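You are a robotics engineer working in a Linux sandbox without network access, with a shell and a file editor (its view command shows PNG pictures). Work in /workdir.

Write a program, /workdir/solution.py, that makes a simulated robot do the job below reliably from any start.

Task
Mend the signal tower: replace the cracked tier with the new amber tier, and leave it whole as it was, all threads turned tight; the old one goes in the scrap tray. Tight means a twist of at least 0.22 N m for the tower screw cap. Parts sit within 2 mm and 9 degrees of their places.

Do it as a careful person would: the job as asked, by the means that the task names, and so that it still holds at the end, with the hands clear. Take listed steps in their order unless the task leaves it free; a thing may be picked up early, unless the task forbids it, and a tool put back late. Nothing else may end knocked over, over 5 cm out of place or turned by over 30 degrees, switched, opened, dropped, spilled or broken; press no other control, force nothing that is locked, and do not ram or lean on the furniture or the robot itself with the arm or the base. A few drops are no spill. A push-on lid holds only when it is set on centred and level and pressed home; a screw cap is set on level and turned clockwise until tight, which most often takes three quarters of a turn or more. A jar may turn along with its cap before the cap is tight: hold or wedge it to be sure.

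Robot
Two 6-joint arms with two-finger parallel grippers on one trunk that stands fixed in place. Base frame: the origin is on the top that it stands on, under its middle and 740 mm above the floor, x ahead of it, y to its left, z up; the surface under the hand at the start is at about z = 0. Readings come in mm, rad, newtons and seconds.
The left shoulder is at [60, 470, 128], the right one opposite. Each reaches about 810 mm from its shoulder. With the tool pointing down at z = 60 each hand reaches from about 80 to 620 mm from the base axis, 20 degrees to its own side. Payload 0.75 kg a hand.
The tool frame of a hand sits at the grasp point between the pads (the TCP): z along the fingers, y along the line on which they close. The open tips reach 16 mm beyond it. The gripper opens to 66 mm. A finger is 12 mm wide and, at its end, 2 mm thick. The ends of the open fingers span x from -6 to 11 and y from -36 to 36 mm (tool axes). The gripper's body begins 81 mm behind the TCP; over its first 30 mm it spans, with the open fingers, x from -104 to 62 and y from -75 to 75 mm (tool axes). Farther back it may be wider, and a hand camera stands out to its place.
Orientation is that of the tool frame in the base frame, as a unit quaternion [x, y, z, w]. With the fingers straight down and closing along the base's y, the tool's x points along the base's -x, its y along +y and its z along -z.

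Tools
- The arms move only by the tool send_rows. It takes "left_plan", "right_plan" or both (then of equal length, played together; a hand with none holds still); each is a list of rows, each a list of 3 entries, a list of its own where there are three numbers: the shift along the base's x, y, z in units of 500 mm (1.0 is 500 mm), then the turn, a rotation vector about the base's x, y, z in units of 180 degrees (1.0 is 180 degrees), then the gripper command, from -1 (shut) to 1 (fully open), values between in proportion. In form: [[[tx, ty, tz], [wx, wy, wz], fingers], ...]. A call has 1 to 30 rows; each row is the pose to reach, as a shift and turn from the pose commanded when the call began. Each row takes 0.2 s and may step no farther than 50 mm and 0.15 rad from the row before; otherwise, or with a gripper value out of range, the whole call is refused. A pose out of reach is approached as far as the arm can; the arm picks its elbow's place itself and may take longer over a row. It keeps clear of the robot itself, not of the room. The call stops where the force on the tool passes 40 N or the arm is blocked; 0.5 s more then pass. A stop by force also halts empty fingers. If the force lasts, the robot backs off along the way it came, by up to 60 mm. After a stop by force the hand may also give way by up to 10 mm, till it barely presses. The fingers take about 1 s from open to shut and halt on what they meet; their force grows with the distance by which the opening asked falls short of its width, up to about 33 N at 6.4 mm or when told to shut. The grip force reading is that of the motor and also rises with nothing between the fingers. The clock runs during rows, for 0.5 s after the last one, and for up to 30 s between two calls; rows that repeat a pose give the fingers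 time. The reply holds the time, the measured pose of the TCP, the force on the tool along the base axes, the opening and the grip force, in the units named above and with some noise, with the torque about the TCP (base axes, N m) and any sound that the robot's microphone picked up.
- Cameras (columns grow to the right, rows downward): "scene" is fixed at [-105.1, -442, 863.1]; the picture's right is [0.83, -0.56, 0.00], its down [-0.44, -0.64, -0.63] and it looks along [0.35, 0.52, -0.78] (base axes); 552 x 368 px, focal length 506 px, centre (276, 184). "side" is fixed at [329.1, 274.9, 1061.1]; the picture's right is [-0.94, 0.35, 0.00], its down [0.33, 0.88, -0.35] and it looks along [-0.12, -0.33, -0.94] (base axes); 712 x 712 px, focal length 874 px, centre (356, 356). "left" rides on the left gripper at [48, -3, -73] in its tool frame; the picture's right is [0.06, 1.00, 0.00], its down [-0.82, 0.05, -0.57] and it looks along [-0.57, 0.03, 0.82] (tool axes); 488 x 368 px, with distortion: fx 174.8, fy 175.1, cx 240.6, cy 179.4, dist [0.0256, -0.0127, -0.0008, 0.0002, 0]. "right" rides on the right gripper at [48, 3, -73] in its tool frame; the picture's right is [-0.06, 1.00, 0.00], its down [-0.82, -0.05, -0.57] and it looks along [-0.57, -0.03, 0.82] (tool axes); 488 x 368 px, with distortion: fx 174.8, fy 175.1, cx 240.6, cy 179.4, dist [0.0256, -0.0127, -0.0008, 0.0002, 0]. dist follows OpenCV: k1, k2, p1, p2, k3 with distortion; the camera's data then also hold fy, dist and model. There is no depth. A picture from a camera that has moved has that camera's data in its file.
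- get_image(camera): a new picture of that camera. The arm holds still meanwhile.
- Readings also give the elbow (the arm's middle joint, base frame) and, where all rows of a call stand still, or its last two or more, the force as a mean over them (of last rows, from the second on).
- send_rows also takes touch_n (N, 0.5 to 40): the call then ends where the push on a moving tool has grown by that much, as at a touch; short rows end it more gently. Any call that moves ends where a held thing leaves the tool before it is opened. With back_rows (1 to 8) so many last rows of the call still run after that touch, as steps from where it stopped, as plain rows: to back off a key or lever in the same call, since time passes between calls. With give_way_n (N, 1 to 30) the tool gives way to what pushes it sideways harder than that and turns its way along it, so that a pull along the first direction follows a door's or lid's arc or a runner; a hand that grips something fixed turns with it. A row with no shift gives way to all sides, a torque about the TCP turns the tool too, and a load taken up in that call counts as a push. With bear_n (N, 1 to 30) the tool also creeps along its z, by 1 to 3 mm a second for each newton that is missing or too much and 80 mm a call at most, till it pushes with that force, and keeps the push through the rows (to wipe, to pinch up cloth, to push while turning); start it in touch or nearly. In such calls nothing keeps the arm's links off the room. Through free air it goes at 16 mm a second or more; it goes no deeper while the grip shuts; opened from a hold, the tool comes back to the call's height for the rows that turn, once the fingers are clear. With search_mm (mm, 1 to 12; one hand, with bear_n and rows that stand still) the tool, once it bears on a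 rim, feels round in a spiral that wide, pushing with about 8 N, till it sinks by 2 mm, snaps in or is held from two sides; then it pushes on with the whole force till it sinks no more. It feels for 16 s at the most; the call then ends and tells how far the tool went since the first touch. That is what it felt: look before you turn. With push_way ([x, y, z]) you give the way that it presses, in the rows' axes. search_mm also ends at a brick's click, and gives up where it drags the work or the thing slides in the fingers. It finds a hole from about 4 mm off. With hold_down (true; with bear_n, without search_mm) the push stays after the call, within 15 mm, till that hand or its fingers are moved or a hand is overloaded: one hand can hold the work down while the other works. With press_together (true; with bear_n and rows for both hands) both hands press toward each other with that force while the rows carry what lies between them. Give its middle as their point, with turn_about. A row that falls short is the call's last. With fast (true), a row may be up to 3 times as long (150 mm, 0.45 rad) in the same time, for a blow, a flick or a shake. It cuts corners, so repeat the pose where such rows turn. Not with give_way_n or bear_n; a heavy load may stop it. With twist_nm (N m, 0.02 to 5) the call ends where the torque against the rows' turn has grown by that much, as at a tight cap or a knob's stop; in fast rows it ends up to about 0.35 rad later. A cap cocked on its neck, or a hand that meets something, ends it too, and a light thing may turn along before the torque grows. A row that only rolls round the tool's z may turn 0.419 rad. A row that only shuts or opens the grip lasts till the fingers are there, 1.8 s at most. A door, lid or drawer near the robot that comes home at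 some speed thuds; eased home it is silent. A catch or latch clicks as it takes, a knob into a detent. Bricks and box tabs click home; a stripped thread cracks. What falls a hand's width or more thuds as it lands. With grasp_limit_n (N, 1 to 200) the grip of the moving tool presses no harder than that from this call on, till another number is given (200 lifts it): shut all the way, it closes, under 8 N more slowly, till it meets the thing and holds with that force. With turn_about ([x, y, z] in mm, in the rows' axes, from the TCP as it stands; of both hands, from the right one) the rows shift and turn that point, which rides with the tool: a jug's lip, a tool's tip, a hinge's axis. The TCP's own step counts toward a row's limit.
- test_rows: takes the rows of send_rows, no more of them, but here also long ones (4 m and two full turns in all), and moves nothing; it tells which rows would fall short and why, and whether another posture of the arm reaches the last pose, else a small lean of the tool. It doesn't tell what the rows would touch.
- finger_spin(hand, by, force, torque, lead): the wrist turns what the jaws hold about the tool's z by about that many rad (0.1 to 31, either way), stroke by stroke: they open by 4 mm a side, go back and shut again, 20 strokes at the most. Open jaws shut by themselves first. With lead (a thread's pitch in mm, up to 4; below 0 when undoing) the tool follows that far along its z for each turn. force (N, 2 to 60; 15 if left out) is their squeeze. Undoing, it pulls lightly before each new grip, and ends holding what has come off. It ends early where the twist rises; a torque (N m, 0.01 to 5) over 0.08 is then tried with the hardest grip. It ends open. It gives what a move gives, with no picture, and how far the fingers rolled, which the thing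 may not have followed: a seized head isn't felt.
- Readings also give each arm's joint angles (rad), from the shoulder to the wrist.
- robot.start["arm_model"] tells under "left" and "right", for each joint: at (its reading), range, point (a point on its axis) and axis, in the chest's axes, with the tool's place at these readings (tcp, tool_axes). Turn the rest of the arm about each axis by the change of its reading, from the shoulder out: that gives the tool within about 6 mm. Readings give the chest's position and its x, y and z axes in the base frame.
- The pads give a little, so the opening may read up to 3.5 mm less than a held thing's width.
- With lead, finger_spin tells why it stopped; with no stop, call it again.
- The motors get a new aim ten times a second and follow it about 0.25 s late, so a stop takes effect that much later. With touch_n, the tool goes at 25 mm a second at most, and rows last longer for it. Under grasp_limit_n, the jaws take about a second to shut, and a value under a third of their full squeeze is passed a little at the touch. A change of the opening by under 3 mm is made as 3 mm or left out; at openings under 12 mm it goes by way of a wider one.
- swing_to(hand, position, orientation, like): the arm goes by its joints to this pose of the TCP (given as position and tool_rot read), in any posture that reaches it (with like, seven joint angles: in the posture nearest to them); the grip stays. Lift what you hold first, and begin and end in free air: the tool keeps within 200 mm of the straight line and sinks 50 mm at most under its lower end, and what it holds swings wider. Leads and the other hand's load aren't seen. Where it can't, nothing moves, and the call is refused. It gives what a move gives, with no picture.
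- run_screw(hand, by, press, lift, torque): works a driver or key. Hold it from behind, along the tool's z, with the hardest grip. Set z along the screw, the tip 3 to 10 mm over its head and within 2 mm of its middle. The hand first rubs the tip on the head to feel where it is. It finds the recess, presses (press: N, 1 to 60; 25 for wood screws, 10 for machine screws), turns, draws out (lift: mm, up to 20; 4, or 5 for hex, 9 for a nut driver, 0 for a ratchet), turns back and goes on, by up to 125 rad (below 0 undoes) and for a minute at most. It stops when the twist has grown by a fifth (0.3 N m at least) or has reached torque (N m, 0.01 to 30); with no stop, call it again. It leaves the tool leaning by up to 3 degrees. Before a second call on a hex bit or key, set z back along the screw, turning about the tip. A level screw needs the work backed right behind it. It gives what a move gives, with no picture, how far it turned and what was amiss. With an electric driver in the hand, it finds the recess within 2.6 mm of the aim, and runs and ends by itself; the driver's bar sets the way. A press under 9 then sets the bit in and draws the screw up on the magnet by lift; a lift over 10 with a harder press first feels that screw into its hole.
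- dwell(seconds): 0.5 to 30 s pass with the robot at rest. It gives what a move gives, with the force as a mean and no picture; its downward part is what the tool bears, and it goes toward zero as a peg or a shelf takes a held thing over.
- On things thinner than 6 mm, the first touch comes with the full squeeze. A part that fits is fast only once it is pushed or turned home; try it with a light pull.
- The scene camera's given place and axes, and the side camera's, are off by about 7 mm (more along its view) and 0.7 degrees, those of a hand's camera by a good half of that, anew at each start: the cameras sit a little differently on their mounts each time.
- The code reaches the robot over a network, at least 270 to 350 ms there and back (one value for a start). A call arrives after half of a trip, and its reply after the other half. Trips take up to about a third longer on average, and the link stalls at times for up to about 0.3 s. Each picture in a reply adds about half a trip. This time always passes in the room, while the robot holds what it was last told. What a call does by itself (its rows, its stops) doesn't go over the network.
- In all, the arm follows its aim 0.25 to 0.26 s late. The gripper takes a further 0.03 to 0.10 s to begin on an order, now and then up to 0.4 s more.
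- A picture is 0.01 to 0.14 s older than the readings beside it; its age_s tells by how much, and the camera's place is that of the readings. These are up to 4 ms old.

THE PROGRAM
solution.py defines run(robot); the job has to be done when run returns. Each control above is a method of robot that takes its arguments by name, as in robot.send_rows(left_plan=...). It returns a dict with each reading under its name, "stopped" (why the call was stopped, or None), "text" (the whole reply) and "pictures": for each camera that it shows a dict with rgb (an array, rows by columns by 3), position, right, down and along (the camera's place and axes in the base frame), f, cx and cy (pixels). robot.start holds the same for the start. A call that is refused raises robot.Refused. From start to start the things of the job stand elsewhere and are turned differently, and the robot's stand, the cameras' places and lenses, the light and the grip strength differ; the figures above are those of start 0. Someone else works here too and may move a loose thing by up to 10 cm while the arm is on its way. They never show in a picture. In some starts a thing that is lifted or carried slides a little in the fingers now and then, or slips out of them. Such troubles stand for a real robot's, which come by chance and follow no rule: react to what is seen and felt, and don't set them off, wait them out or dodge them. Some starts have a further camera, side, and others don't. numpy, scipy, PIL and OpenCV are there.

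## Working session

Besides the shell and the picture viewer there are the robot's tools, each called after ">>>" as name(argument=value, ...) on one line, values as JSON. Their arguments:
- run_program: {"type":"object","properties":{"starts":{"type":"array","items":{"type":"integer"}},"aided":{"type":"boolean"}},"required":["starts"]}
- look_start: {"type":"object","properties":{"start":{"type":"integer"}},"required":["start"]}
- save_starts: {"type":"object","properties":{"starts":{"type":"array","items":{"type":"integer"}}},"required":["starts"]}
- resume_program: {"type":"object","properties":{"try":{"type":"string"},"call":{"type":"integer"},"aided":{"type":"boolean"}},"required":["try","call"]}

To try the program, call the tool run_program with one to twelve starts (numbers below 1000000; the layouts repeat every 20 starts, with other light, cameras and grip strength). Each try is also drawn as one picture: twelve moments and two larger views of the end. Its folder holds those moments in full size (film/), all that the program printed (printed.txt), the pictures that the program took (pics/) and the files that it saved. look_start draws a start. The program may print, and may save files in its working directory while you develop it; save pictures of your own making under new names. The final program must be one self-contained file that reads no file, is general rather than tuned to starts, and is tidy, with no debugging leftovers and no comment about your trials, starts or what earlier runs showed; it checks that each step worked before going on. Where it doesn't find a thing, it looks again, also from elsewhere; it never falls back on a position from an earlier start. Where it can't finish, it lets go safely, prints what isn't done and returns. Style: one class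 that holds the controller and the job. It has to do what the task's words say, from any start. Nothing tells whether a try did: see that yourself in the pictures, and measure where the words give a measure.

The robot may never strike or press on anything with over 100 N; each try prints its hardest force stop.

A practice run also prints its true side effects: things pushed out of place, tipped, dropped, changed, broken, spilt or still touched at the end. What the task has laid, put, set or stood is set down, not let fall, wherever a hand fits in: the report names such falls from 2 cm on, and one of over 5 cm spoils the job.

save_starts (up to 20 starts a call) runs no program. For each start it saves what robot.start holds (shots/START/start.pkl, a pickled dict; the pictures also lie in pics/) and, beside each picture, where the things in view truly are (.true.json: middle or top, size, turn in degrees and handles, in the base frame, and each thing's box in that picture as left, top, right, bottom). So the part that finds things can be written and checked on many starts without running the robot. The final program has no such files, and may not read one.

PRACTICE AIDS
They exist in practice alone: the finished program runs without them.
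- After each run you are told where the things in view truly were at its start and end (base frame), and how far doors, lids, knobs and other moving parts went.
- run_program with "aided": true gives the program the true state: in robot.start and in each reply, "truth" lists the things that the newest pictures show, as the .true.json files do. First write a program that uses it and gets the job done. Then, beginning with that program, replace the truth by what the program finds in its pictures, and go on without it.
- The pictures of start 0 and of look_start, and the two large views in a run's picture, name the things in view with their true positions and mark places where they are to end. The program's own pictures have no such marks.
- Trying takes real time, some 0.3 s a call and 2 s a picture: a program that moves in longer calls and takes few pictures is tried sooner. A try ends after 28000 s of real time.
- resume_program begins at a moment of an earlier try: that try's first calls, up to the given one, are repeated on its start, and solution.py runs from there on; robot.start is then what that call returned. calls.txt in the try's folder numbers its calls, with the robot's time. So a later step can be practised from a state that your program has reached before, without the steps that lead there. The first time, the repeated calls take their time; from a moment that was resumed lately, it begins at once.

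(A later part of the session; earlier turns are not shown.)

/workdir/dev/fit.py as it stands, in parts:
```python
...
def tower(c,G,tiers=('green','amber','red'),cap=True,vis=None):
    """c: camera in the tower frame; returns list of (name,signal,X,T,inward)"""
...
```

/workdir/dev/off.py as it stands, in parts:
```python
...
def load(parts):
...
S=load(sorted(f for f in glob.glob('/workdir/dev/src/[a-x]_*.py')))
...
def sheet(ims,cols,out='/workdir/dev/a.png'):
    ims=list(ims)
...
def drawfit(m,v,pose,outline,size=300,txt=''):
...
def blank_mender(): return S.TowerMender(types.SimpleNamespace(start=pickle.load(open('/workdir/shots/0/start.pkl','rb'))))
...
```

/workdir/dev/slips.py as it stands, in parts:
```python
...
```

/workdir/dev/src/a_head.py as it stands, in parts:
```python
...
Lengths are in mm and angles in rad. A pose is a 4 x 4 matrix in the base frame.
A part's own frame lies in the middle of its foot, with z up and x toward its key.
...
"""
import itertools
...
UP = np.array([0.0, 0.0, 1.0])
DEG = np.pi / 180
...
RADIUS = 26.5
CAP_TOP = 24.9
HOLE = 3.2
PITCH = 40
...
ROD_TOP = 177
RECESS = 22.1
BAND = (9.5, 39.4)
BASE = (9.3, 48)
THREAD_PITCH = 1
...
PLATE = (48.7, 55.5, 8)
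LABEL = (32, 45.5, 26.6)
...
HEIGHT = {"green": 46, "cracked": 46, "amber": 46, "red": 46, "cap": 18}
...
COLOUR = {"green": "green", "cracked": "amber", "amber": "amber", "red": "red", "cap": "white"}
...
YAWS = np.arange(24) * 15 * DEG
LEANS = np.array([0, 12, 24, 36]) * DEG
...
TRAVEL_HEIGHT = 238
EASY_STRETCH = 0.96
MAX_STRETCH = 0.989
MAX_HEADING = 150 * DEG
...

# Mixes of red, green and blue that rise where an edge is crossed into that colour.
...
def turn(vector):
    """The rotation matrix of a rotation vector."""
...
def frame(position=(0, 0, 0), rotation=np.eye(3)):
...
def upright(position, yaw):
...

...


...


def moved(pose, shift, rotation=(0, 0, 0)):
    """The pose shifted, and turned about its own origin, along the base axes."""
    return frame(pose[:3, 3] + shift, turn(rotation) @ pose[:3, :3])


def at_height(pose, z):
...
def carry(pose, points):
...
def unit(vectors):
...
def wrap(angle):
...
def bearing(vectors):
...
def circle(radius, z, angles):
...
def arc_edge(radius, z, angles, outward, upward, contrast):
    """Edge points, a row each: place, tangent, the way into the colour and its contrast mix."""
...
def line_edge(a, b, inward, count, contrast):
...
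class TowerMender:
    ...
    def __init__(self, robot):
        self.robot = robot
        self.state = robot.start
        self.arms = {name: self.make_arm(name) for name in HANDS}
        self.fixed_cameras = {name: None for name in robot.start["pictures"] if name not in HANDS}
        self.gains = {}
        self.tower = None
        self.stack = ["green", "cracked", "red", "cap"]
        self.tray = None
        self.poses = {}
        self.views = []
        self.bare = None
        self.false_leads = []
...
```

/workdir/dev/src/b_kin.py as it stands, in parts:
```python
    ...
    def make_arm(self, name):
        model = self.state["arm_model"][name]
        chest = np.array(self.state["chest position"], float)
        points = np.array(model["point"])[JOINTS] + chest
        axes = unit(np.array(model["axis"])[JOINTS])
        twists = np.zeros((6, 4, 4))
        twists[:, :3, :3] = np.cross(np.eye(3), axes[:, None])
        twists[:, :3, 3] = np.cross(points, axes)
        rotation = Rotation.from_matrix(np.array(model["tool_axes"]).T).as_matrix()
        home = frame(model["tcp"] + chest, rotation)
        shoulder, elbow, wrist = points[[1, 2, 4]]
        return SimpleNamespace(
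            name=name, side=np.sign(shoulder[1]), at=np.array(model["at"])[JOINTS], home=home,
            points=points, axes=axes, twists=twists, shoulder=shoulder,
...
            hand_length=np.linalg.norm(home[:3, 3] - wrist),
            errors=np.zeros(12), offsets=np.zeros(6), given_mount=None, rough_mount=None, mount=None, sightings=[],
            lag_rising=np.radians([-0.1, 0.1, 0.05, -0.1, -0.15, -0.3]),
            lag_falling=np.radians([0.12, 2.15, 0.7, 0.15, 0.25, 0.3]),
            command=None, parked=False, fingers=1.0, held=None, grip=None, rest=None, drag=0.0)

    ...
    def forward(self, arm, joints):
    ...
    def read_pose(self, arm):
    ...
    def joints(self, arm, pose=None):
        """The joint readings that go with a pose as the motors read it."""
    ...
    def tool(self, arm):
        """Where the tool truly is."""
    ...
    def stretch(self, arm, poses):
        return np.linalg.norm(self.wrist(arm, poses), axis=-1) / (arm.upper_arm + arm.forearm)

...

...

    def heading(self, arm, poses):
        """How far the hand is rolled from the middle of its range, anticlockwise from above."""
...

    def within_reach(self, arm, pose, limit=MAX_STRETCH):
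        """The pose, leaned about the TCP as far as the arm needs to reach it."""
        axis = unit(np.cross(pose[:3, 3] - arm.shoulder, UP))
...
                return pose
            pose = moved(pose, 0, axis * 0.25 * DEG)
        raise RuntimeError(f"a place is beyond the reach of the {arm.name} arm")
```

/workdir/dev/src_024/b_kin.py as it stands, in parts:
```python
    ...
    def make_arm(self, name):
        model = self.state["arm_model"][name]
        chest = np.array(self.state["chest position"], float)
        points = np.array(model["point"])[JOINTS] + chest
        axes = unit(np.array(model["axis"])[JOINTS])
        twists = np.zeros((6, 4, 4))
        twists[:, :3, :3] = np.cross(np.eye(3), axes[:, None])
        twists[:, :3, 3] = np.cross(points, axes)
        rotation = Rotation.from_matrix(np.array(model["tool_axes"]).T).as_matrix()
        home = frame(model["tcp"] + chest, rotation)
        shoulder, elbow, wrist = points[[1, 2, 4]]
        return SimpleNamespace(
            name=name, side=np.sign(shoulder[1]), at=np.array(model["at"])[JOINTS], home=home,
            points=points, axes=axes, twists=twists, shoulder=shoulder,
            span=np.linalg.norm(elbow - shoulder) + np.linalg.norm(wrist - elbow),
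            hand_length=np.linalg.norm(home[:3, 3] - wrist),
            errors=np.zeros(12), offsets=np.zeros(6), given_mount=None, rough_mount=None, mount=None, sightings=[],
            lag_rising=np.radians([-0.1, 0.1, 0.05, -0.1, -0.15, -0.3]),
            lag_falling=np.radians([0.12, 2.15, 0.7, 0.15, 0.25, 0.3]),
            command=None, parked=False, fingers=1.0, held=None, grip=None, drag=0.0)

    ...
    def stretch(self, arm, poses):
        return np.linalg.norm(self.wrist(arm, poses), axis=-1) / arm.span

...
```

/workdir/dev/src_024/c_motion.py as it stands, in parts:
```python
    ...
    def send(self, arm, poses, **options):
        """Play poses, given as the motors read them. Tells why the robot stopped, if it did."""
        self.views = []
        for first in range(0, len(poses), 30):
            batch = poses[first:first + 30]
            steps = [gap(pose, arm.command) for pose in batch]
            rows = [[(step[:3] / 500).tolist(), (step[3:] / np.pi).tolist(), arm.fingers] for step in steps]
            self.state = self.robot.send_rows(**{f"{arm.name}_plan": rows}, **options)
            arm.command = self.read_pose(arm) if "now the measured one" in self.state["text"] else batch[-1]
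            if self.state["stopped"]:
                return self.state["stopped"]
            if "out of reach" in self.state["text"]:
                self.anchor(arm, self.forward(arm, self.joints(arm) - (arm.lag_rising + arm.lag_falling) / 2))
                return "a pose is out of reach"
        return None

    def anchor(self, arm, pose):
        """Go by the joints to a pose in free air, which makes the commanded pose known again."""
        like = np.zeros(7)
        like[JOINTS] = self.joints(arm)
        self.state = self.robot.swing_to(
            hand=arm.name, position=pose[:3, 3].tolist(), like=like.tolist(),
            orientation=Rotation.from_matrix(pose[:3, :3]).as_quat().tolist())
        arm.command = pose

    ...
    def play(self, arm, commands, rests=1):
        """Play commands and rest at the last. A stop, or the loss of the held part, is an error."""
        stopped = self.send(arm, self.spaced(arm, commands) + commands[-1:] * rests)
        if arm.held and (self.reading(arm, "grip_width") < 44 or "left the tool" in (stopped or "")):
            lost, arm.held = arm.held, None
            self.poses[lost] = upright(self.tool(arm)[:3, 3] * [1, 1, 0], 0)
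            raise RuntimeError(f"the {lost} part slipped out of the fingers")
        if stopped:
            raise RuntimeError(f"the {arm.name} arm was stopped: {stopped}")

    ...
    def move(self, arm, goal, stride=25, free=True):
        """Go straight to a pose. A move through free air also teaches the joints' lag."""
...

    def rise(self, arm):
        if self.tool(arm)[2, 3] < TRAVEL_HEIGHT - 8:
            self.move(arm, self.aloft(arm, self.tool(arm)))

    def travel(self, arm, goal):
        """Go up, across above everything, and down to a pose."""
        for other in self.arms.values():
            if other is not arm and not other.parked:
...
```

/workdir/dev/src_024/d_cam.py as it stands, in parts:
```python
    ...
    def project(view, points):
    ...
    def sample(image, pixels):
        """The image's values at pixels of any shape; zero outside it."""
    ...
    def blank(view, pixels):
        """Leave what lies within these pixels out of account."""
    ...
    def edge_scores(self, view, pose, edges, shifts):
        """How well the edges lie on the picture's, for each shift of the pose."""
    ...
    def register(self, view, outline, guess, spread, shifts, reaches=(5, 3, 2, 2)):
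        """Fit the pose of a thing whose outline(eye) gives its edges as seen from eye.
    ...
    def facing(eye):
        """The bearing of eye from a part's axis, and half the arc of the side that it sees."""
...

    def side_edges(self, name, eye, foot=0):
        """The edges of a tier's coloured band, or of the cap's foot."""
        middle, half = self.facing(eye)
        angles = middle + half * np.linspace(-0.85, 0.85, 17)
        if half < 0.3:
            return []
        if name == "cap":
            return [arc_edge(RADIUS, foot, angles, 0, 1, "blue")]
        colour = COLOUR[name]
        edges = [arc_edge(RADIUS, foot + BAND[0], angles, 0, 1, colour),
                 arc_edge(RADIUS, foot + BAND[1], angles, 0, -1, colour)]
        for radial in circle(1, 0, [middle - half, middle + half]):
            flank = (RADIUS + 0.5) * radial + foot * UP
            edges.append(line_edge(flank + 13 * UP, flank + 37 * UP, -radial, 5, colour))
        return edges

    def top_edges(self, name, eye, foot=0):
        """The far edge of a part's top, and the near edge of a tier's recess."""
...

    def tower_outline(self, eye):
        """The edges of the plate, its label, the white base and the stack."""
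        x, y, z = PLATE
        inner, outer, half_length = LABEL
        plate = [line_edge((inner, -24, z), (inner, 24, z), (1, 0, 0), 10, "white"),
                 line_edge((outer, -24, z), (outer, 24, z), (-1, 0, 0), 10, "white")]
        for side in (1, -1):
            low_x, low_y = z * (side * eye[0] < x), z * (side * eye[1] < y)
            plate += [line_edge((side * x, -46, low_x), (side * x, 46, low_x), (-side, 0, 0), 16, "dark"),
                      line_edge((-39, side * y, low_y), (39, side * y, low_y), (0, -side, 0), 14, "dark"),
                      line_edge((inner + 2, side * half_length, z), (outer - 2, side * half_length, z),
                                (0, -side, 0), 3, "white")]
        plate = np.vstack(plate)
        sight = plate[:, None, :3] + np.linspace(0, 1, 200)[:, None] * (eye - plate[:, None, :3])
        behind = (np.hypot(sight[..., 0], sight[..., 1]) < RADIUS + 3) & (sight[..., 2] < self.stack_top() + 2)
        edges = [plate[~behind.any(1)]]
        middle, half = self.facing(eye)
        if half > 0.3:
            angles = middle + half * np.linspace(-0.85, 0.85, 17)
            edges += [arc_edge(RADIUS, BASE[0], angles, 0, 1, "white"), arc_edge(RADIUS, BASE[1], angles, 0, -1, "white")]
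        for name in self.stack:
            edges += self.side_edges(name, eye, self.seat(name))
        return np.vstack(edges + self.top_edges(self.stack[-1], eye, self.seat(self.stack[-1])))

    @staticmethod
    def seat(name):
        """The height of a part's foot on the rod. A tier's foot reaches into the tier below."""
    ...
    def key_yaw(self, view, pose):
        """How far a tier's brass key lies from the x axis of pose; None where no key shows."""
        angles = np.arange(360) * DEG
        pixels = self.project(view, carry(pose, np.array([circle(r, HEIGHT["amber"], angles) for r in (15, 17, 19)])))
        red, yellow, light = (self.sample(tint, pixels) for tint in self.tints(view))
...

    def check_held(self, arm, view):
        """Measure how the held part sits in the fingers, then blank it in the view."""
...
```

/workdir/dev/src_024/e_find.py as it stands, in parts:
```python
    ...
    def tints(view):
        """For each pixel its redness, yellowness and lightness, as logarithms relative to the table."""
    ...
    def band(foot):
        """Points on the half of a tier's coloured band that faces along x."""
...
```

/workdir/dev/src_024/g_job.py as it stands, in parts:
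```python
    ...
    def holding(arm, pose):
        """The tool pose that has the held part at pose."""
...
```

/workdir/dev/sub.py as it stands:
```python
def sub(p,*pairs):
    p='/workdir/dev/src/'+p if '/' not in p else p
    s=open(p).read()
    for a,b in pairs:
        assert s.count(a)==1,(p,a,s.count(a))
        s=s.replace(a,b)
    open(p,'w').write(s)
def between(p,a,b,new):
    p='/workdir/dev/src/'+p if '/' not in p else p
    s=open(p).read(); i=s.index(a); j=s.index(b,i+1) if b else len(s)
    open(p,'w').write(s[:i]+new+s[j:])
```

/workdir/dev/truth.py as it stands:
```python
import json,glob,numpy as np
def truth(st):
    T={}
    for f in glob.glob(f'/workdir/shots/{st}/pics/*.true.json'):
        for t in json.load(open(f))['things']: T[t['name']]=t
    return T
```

```bash
cd /workdir && cp -r dev/src dev/src_024 && cat > dev/ed1.py <<'EOF'
from sub import *
sub('a_head.py',
 ("THREAD_PITCH = 1\nTIGHT = 0.27\n", "THREAD_PITCH = 1\nTHREAD_TURNS = 3\nTIGHT = 0.235\n"),
 ("LEANS = np.array([0, 12, 24, 36]) * DEG\n", "LEANS = np.array([0, 12, 24, 36]) * DEG\nSLANTS = np.array([-45, -24, 0, 24, 45]) * DEG\n"),
 ("MAX_HEADING = 150 * DEG\n", "MAX_HEADING = 150 * DEG\nMAX_BEND = 122 * DEG\n"),
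 ("A part's own frame lies in the middle of its foot, with z up and x toward its key.\n",
  "A part's own frame lies in the middle of its foot, with z up and x toward its key.\n"
  "Its tip counts quarter turns: 0 where it stands, 1 where it lies and 2 where it is upside down.\n"),
 ("def moved(pose, shift", '''def resting(name, place, yaw, tip=0):
    """The pose of a part that rests with its middle over place, tipped toward yaw."""
    rotation = turn(yaw * UP) @ turn([0, tip * np.pi / 2, 0])
    height = RADIUS if tip == 1 else HEIGHT[name] / 2
    return frame(place + height * UP - HEIGHT[name] / 2 * rotation[:, 2], rotation)


def rest_of(name, pose):
    """The place, yaw and tip of a part that rests at pose, or nearly so."""
    tip = round(np.arccos(np.clip(pose[2, 2], -1, 1)) / (np.pi / 2))
    height = RADIUS if tip == 1 else HEIGHT[name] / 2
    yaw = bearing(pose[:3, 2]) if tip == 1 else bearing(pose[:3, 1]) - np.pi / 2
    return carry(pose, HEIGHT[name] / 2 * UP) - height * UP, yaw, tip


def moved(pose, shift'''),
 ("        self.false_leads = []\n", "        self.false_leads = []\n        self.failed_grasps = []\n"))

sub('b_kin.py',
 ('''            span=np.linalg.norm(elbow - shoulder) + np.linalg.norm(wrist - elbow),
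''', '''            upper_arm=np.linalg.norm(elbow - shoulder), forearm=np.linalg.norm(wrist - elbow),
'''),
 ("held=None, grip=None, drag=0.0)", "held=None, grip=None, rest=None, drag=0.0)"),
 ("axis=-1) / arm.span", "axis=-1) / (arm.upper_arm + arm.forearm)"))
between('b_kin.py', "    def heading(self", None, '''    def forearm_way(self, arm, poses):
        """The direction from the elbow to the wrist."""
        wrist = self.wrist(arm, poses)
        way, distance = unit(wrist), np.linalg.norm(wrist, axis=-1, keepdims=True)
        cosine = np.clip((distance ** 2 + arm.forearm ** 2 - arm.upper_arm ** 2) / (2 * distance * arm.forearm), -1, 1)
        return cosine * way - np.sqrt(1 - cosine ** 2) * unit(UP - way * way[..., 2:])

    def bend(self, arm, poses):
        """The angle between the forearm and the fingers."""
        return np.arccos(np.clip(np.sum(self.forearm_way(arm, poses) * poses[..., :3, 2], -1), -1, 1))

    def heading(self, arm, poses):
        """How far the hand is rolled from the middle of its range, anticlockwise from above."""
        x, y, _ = np.moveaxis(np.einsum("...a,...ab->...b", self.forearm_way(arm, poses), poses[..., :3, :3]), -1, 0)
        return np.arctan2(-y, -x)

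    def within_reach(self, arm, pose, limit=MAX_STRETCH):
        """The pose, leaned about the TCP as far as the arm needs to reach it."""
        axis = unit(np.cross(pose[:3, 3] - arm.shoulder, UP))
        for _ in range(320):
            if self.stretch(arm, pose) <= limit and self.bend(arm, pose) <= MAX_BEND:
                return pose
            pose = moved(pose, 0, axis * 0.25 * DEG)
        raise RuntimeError(f"a place is beyond the reach of the {arm.name} arm")

''')
EOF
PYTHONPATH=dev python3 dev/ed1.py && cat > dev/k1.py <<'EOF'
from off import *
m=blank_mender(); rng=np.random.default_rng(0)
for arm in m.arms.values():
    print(arm.name, arm.at, arm.upper_arm, arm.forearm)
    for _ in range(10):
        j=np.array([rng.uniform(-1,1),rng.uniform(-.5,.8),rng.uniform(.3,1.6),rng.uniform(-1.2,1.2),rng.uniform(.5,2.1),rng.uniform(-2.8,2.8)])
        P=m.forward(arm,j)
        old=S.wrap(S.bearing(P[:3,1])-np.pi/2-S.bearing(m.wrist(arm,P)))
        print(np.degrees(j).round(0),'bend',np.degrees(m.bend(arm,P)).round(1),'head',np.degrees(m.heading(arm,P)).round(1),'old',np.degrees(old).round(0))
EOF
cd dev && python3 k1.py
```

```text
left [ 1.04  0.17  0.98 -0.    2.    1.04] 305.91046075608466 299.96321441136746
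[ 16.  -9.  20. -66. 103. 132.] bend 103.3 head 132.4 old -137.0
[  12.   26.   58.   60.  103. -160.] bend 103.5 head -159.5 old -155.0
[ 41. -26.  72. -45. 108.  13.] bend 107.7 head 13.3 old 46.0
[-23.   3.  19. -52.  90.  47.] bend 90.1 head 47.3 old 61.0
[13. -0. 91. 66. 91. 48.] bend 91.5 head 48.3 old 69.0
[ 22.   0.  27.  30.  77. -61.] bend 76.8 head -60.8 old -41.0
[ -2.  38.  87. -20.  81. -57.] bend 81.0 head -57.1 old -61.0
[11. -3. 46. 54. 49. 40.] bend 49.4 head 39.6 old -68.0
[ -48.   33.   76.  -36.  109. -142.] bend 109.0 head -141.6 old -146.0
[ -19.  -17.   51.   41.   50. -144.] bend 49.9 head -143.7 old 130.0
right [ 1.05  0.34  0.72 -0.    2.09  1.04] 305.86228927411105 299.9692150871486
[-11. -14.  24.  11.  56.  55.] bend 56.0 head -55.3 old 42.0
[-34.  42.  44. -54.  86. 137.] bend 86.4 head -137.1 old -122.0
[ -7.  42.  54. -10.  86. 159.] bend 85.6 head -158.9 old -157.0
[51.  6. 74. -0. 77. 92.] bend 77.2 head -91.8 old -92.0
[-10.  26.  70.  59.  39.  73.] bend 39.2 head -73.6 old -127.0
[ 49.  43.  18.  50. 119. 147.] bend 118.7 head -146.8 old -113.0
[-40.  44.  83.  44.  73. -86.] bend 72.7 head 85.8 old 73.0
[ 35.  40.  37.   5.  69. 138.] bend 69.3 head -138.4 old -143.0
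[ -53.   26.   63.  -65.   95. -155.] bend 94.6 head 155.2 old 129.0
[  30.   10.   86.  -60.  106. -139.] bend 105.8 head 139.0 old 112.0
```

```bash
cd /workdir && cat > dev/ed2.py <<'EOF'
from sub import *
between('c_motion.py', '''            arm.command = self.read_pose(arm) if "now the''', "    def anchor(self", '''            arm.command, reply = batch[-1], self.state["text"]
            stopped = self.state["stopped"] or ("a pose is out of reach" if "out of reach" in reply else None)
            if stopped or "search_mm" in options:
                lag = (arm.lag_rising + arm.lag_falling) / 2
                arm.command = self.read_pose(arm)
                self.anchor(arm, self.forward(arm, self.joints(arm) - lag))
                return stopped
        return None

''')
sub('c_motion.py',
 ("Go by the joints to a pose in free air, which makes the commanded pose known again.",
  "Go by the joints to a pose, which makes the commanded pose known again."),
 ('''            self.poses[lost] = upright(self.tool(arm)[:3, 3] * [1, 1, 0], 0)
''', '''            self.poses[lost] = upright(self.tool(arm)[:3, 3] * [1, 1, 0], 0)
'''),
 ('''    def rise(self, arm):
''', '''    def rise(self, arm):
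        """Go up to the height for travelling; straight at first, where the held part is on the rod."""
        if arm.held:
            part = self.tool(arm) @ arm.grip
            if np.linalg.norm(part[:2, 3] - self.tower[:2, 3]) < 15 and part[2, 3] < ROD_TOP:
                self.move(arm, self.holding(arm, at_height(part, ROD_TOP + 6)), 8, free=False)
'''))

# ---- cameras: outlines for parts that rest any way
between('d_cam.py', "    def side_edges(self", "    def tower_outline", '''    def cap_edges(self, eye, foot=0):
        """The cap's outline: the far edge of an end that faces the eye, else its near edge."""
        middle, half = self.facing(eye)
        near = middle + half * np.linspace(-0.85, 0.85, 17)
        far = middle + np.pi + (np.pi - half - 0.1) * np.linspace(-1, 1, 49)
        edges = []
        for radius, z, inward in ((RADIUS, foot, 1), (CAP_TOP, foot + HEIGHT["cap"], -1)):
            if inward * (z - eye[2]) > 0:
                edges.append(arc_edge(radius, z, far, -1, 0, "blue"))
            elif half > 0.3:
                edges.append(arc_edge(RADIUS, z, near, 0, inward, "blue"))
        if abs(eye[2] - foot) < 0.7 * np.hypot(eye[0], eye[1]):
            for radial in circle(1, 0, [middle - half, middle + half]):
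                flank = RADIUS * radial + foot * UP
                edges.append(line_edge(flank + 2 * UP, flank + 14 * UP, -radial, 4, "blue"))
        return edges

    def band_edges(self, name, eye, foot=0):
        """The edges of a tier's coloured band."""
        middle, half = self.facing(eye)
        if half < 0.3:
            return []
        near, colour = middle + half * np.linspace(-0.85, 0.85, 17), COLOUR[name]
        edges = [arc_edge(RADIUS, foot + BAND[0], near, 0, 1, colour),
                 arc_edge(RADIUS, foot + BAND[1], near, 0, -1, colour)]
        for radial in circle(1, 0, [middle - half, middle + half]):
            flank = (RADIUS + 0.5) * radial + foot * UP
            edges.append(line_edge(flank + 13 * UP, flank + 37 * UP, -radial, 5, colour))
        return edges

    def end_edges(self, name, eye, foot=0):
        """The far edge of the end of a tier that faces the eye; at its top, the recess's near edge too."""
        middle, half = self.facing(eye)
        far, top = middle + np.pi + (np.pi - half - 0.1) * np.linspace(-1, 1, 25), foot + HEIGHT[name]
        if eye[2] > top:
            return [arc_edge(RECESS, top, middle + np.linspace(-1.2, 1.2, 21), 1, 0, "white"),
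                    arc_edge(RADIUS, top, far, -1, 0, "dark")]
        return [arc_edge(RADIUS, foot + HEIGHT[name] - PITCH, far, -1, 0, "dark")] if half < 0.8 else []

    def part_outline(self, name):
        """The edges of a part seen from close by, where a tier's top also shows its hole and all its rim."""
        def outline(eye):
            if name == "cap":
                return np.vstack(self.cap_edges(eye))
            edges = self.band_edges(name, eye)
            if eye[2] > HEIGHT[name] + 0.25 * np.hypot(eye[0], eye[1]):
                edges += self.end_edges(name, eye)
                edges.append(arc_edge(RECESS, HEIGHT[name], bearing(-eye) + np.linspace(-1, 1, 13), 1, 0, "white"))
                if name not in self.stack:
                    edges.append(arc_edge(HOLE, BAND[1], YAWS[::2], -1, 0, COLOUR[name]))
            elif eye[2] < 0:
                edges += self.end_edges(name, eye)
            return np.vstack(edges)
        return outline

''')
sub('d_cam.py',
 ('''            edges += [arc_edge(RADIUS, BASE[0], angles, 0, 1, "white"), arc_edge(RADIUS, BASE[1], angles, 0, -1, "white")]
        for name in self.stack:
            edges += self.side_edges(name, eye, self.seat(name))
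        return np.vstack(edges + self.top_edges(self.stack[-1], eye, self.seat(self.stack[-1])))
''', '''            edges += [arc_edge(RADIUS, z, angles, 0, way, "white") for z, way in zip(BASE, (1, -1))]
        for name in self.stack:
            if name != "cap":
                edges += self.band_edges(name, eye, self.seat(name))
        top, foot = self.stack[-1], self.seat(self.stack[-1])
        return np.vstack(edges + (self.cap_edges(eye, foot) if top == "cap" else self.end_edges(top, eye, foot)))
'''),
 ('circle(r, HEIGHT["amber"], angles) for r in (15, 17, 19)', 'circle(r, KEY_TOP, angles) for r in (15, 17, 19)'))
sub('a_head.py', ("RECESS = 22.1\n", "RECESS = 22.1\nKEY_TOP = 45.35\n"))
EOF
PYTHONPATH=dev python3 dev/ed2.py; grep -n "side_edges\|top_edges" dev/src/*.py; cat dev/crops.py; python3 dev/slips.py 024
```

```text
import sys, pickle, numpy as np, cv2
sys.path.insert(0,'/workdir/dev')
from off import sheet
name=sys.argv[1]; ims=[]
for spec in sys.argv[2:]:
    run,a,b=spec.split(':')
    start, rec = pickle.load(open(f'/workdir/runs/{run}/log.pkl','rb'))
    for i,(k,kw,r) in enumerate(rec):
        if k=='get_image' and int(a)<=i+1<=int(b):
            cam=kw['camera']; p=r['pictures'][cam]
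            for t in r.get('truth') or []:
                if t['name']==name:
                    c=np.array(t['centre'],float); R=np.array([p['right'],p['down'],p['along']]); l=R@(c-p['position'])
                    u=l[:2]/l[2]*p['f']+[p['cx'],p['cy']]; h=max(14,60*p['f']/l[2]); k_=100/h
                    A=np.array([[k_,0,-k_*(u[0]-h)],[0,k_,-k_*(u[1]-h)]])
                    im=cv2.warpAffine(np.ascontiguousarray(p['rgb'][...,::-1]),A,(200,200),flags=cv2.INTER_CUBIC)
                    im=(255*(im/255)**.75).astype(np.uint8)
                    cv2.putText(im,f'{run[4:]} {i+1} {cam}',(2,194),0,.4,(0,255,255),1); ims.append(im); T=t
print(len(ims),T); sheet(ims[:30],6)
024_start26 84 177.8 right [272.8, -49.8, 235.7] -> [266.4, -185.3, 239.4] stopped in row 1 True [('tower screw cap', [269.0, -50.0, 226.0], [258.0, -137.0, 9.0], 0)]
024_start26 297 537.4 right [453.2, -142.5, 33.5] -> [452.1, -142.4, 142.6] stopped in row 5 False [('red tier', [453.0, -141.0, 23.0], [447.0, -156.0, 23.0], 0)]
024_start27 79 172.8 left [216.6, 91.9, 239.7] -> [187.4, 122.0, 240.8] stopped in row 6 True [('tower screw cap', [221.0, 102.0, 225.0], [155.0, 219.0, 9.0], 180)]
024_start27 338 650.5 left [97.5, 197.5, 29.7] -> [99.3, 195.5, 189.1] stopped in row 7 False [('tower screw cap', [106.0, 212.0, 9.0], [137.0, 291.0, 9.0], 0)]
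024_start28 186 344.3 right [102.1, -93.1, 33.4] -> [101.9, -92.3, 186.6] stopped in row 7 False [('amber tier', [96.0, -84.0, 23.0], [99.0, -125.0, 23.0], 0)]
024_start30 368 663.3 right [119.4, -45.1, 198.5] -> [120.0, -46.4, 202.6] stopped in row 1 False []
024_start36 100 215.2 right [216.2, -40.6, 154.2] -> [215.5, -41.2, 206.9] stopped in row 9 False []
024_start37 139 286.7 left [165.3, 44.7, 118.0] -> [164.9, 45.0, 196.5] stopped in row 1 False []
```

```bash
cd /workdir && cat > dev/ed3.py <<'EOF'
from sub import *
between('d_cam.py', "    def check_held(self", None, '''    def end_agrees(self, view, name, pose):
        """Whether the end that faces the camera looks as it should.

        A tier's top has a black recess and a key, and the cap's foot has a hole.
        """
        eye = carry(np.linalg.inv(pose), view.pose[:3, 3]) - HEIGHT[name] / 2 * UP
        if abs(eye[2]) - HEIGHT[name] / 2 < 0.25 * np.hypot(eye[0], eye[1]):
            return True
        radii = np.arange(8) if name == "cap" else np.arange(8, 14)
        points = np.array([circle(radius, HEIGHT[name] * (eye[2] > 0), YAWS) for radius in radii])
        light = self.sample(self.tints(view)[2], self.project(view, carry(pose, points)))
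        if name == "cap":
            return (np.median(light) - light.min() < 0.5) == (eye[2] > 0)
        if eye[2] > 0:
            return np.median(light) < -1.1 or self.key_yaw(view, pose) is not None
        return np.median(light) > -1.1

    def fit_loose(self, view, name):
        """Fit a part near its noted place, whether it stands, is upside down or lies."""
        place, yaw, _ = rest_of(name, self.poses[name])
        outline, fits = self.part_outline(name), []
        shifts = np.mgrid[-21:22:1.5, -21:22:1.5, -4:5:4].reshape(3, -1).T

        def promise(turned):
            pose = resting(name, place, yaw + turned, 1)
            edges = outline(carry(np.linalg.inv(pose), view.pose[:3, 3]))
            return self.edge_scores(view, pose, edges, shifts[1::3]).max()

        for tip, about in ((0, 0), (2, 0), (1, 0), (1, np.pi)):
            turned = max(about + np.arange(-90, 90, 10) * DEG, key=promise) if tip == 1 else 0
            spread = [15, 15, 2.5, 0.7 * DEG, 0.7 * DEG, 10 * DEG if tip == 1 else 1e-4]
            fits.append(self.register(view, outline, resting(name, place, yaw + turned, tip), spread, shifts))
            if not self.end_agrees(view, name, fits[-1].pose):
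                fits[-1].quality /= 2
            if fits[-1].quality > 0.75:
                break
        return max(fits, key=lambda fit: fit.quality)

    def check_held(self, arm, view):
        """Measure how a part that is held from above sits in the fingers; blank any held part in the view."""
        name, camera, unblanked = arm.held, view.pose, view.open
        view.pose, view.open, view.grip_seen = arm.mount, np.ones_like(view.open), False
        eye = carry(np.linalg.inv(arm.grip), arm.mount[:3, 3]) - HEIGHT[name] * UP
        if arm.rest is None:
            shifts = np.mgrid[-8:9, -2:3, -8:15].reshape(3, -1).T * 1.0
            spread = [3, 1.5, 4, 0.7 * DEG, 3 * DEG, 0.7 * DEG]
            fit = self.register(view, self.part_outline(name), arm.grip, spread, shifts)
            key = 0 if name == "cap" or unit(eye)[2] < np.cos(56 * DEG) else self.key_yaw(view, fit.pose)
            view.grip_seen = fit.quality > 0.52 and key is not None
            if view.grip_seen:
                arm.grip = fit.pose @ upright((0, 0, 0), key)
        view.open, hull = unblanked, np.vstack([circle(RADIUS + 1, z, YAWS) for z in (0, HEIGHT[name])])
        self.blank(view, self.project(view, carry(arm.grip, hull)))
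        view.pose = camera

''')
EOF
PYTHONPATH=dev python3 dev/ed3.py; cat > dev/p1.py <<'EOF'
from off import *
import time
m=blank_mender(); ims=[]; rows=[]
for run in sys.argv[1:]:
  for d in sorted(glob.glob(f'/workdir/runs/{run}*/parts.pkl')):
    r=d.split('/')[3]
    for o in pickle.load(open(d,'rb')):
        if o['held'] or o['rod']: continue
        v=o['view']; v.image=v.image.astype(np.float32); v.open=v.open.astype(np.float32)
        n=o['name']; m.stack=['green']; m.poses={n:o['guess']}; t0=time.time()
        f=m.fit_loose(v,n); place,yaw,tip=S.rest_of(n,f.pose); T=o['truth']
        tt=round(T['tilt']/90) if T else None
        rows.append((n,f.quality,tip,tt))
        if tip!=tt or tip or f.quality<0.76:
            print(r,o['call'],n,'q%.2f old %.2f'%(f.quality,o['quality']),'tip',tip,'true',T['tilt'],place.round(),T['centre'],'%.1fs'%(time.time()-t0))
            ims.append(drawfit(m,v,f.pose,m.part_outline(n),250,f"{r[4:]} {o['call']} t{tip} q{f.quality:.2f}"))
print(len(rows),np.percentile([r[1] for r in rows],[5,25,50]))
if ims: sheet(ims[:24],6)
EOF
cd dev; python3 p1.py 023 024
```

```text
023_start3 219 red q0.16 old 0.04 tip 1 true 0 [ 365. -140.    1.] [385.0, -90.0, 23.0] 0.7s
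023_start9 279 red q0.34 old 0.16 tip 1 true 90 [370. 154.   1.] [87.0, -11.0, 27.0] 0.9s
023_start9 314 red q0.32 old 0.13 tip 1 true 90 [364. 168.   0.] [87.0, -11.0, 27.0] 0.9s
023_start9 349 red q0.72 old 0.72 tip 0 true 90 [381. 240.   5.] [87.0, -11.0, 27.0] 0.7s
023_start9 353 red q0.66 old 0.65 tip 0 true 90 [380. 240.   5.] [87.0, -11.0, 27.0] 0.8s
024_start26 281 red q0.18 old 0.17 tip 1 true 0 [ 427. -159.    2.] [453.0, -141.0, 23.0] 0.8s
024_start27 244 cap q0.95 old 0.76 tip 2 true 180 [148. 215.   1.] [155.0, 219.0, 9.0] 0.1s
024_start27 288 cap q0.95 old 0.74 tip 2 true 180 [159. -64.   0.] [166.0, -60.0, 9.0] 0.1s
024_start27 326 cap q0.98 old 0.77 tip 2 true 180 [ 97. 208.   1.] [106.0, 213.0, 9.0] 0.1s
024_start38 400 cap q0.76 old 0.76 tip 0 true 0 [ 225. -219.   -0.] [222.0, -219.0, 9.0] 0.1s
81 [0.66 0.83 0.87]
```

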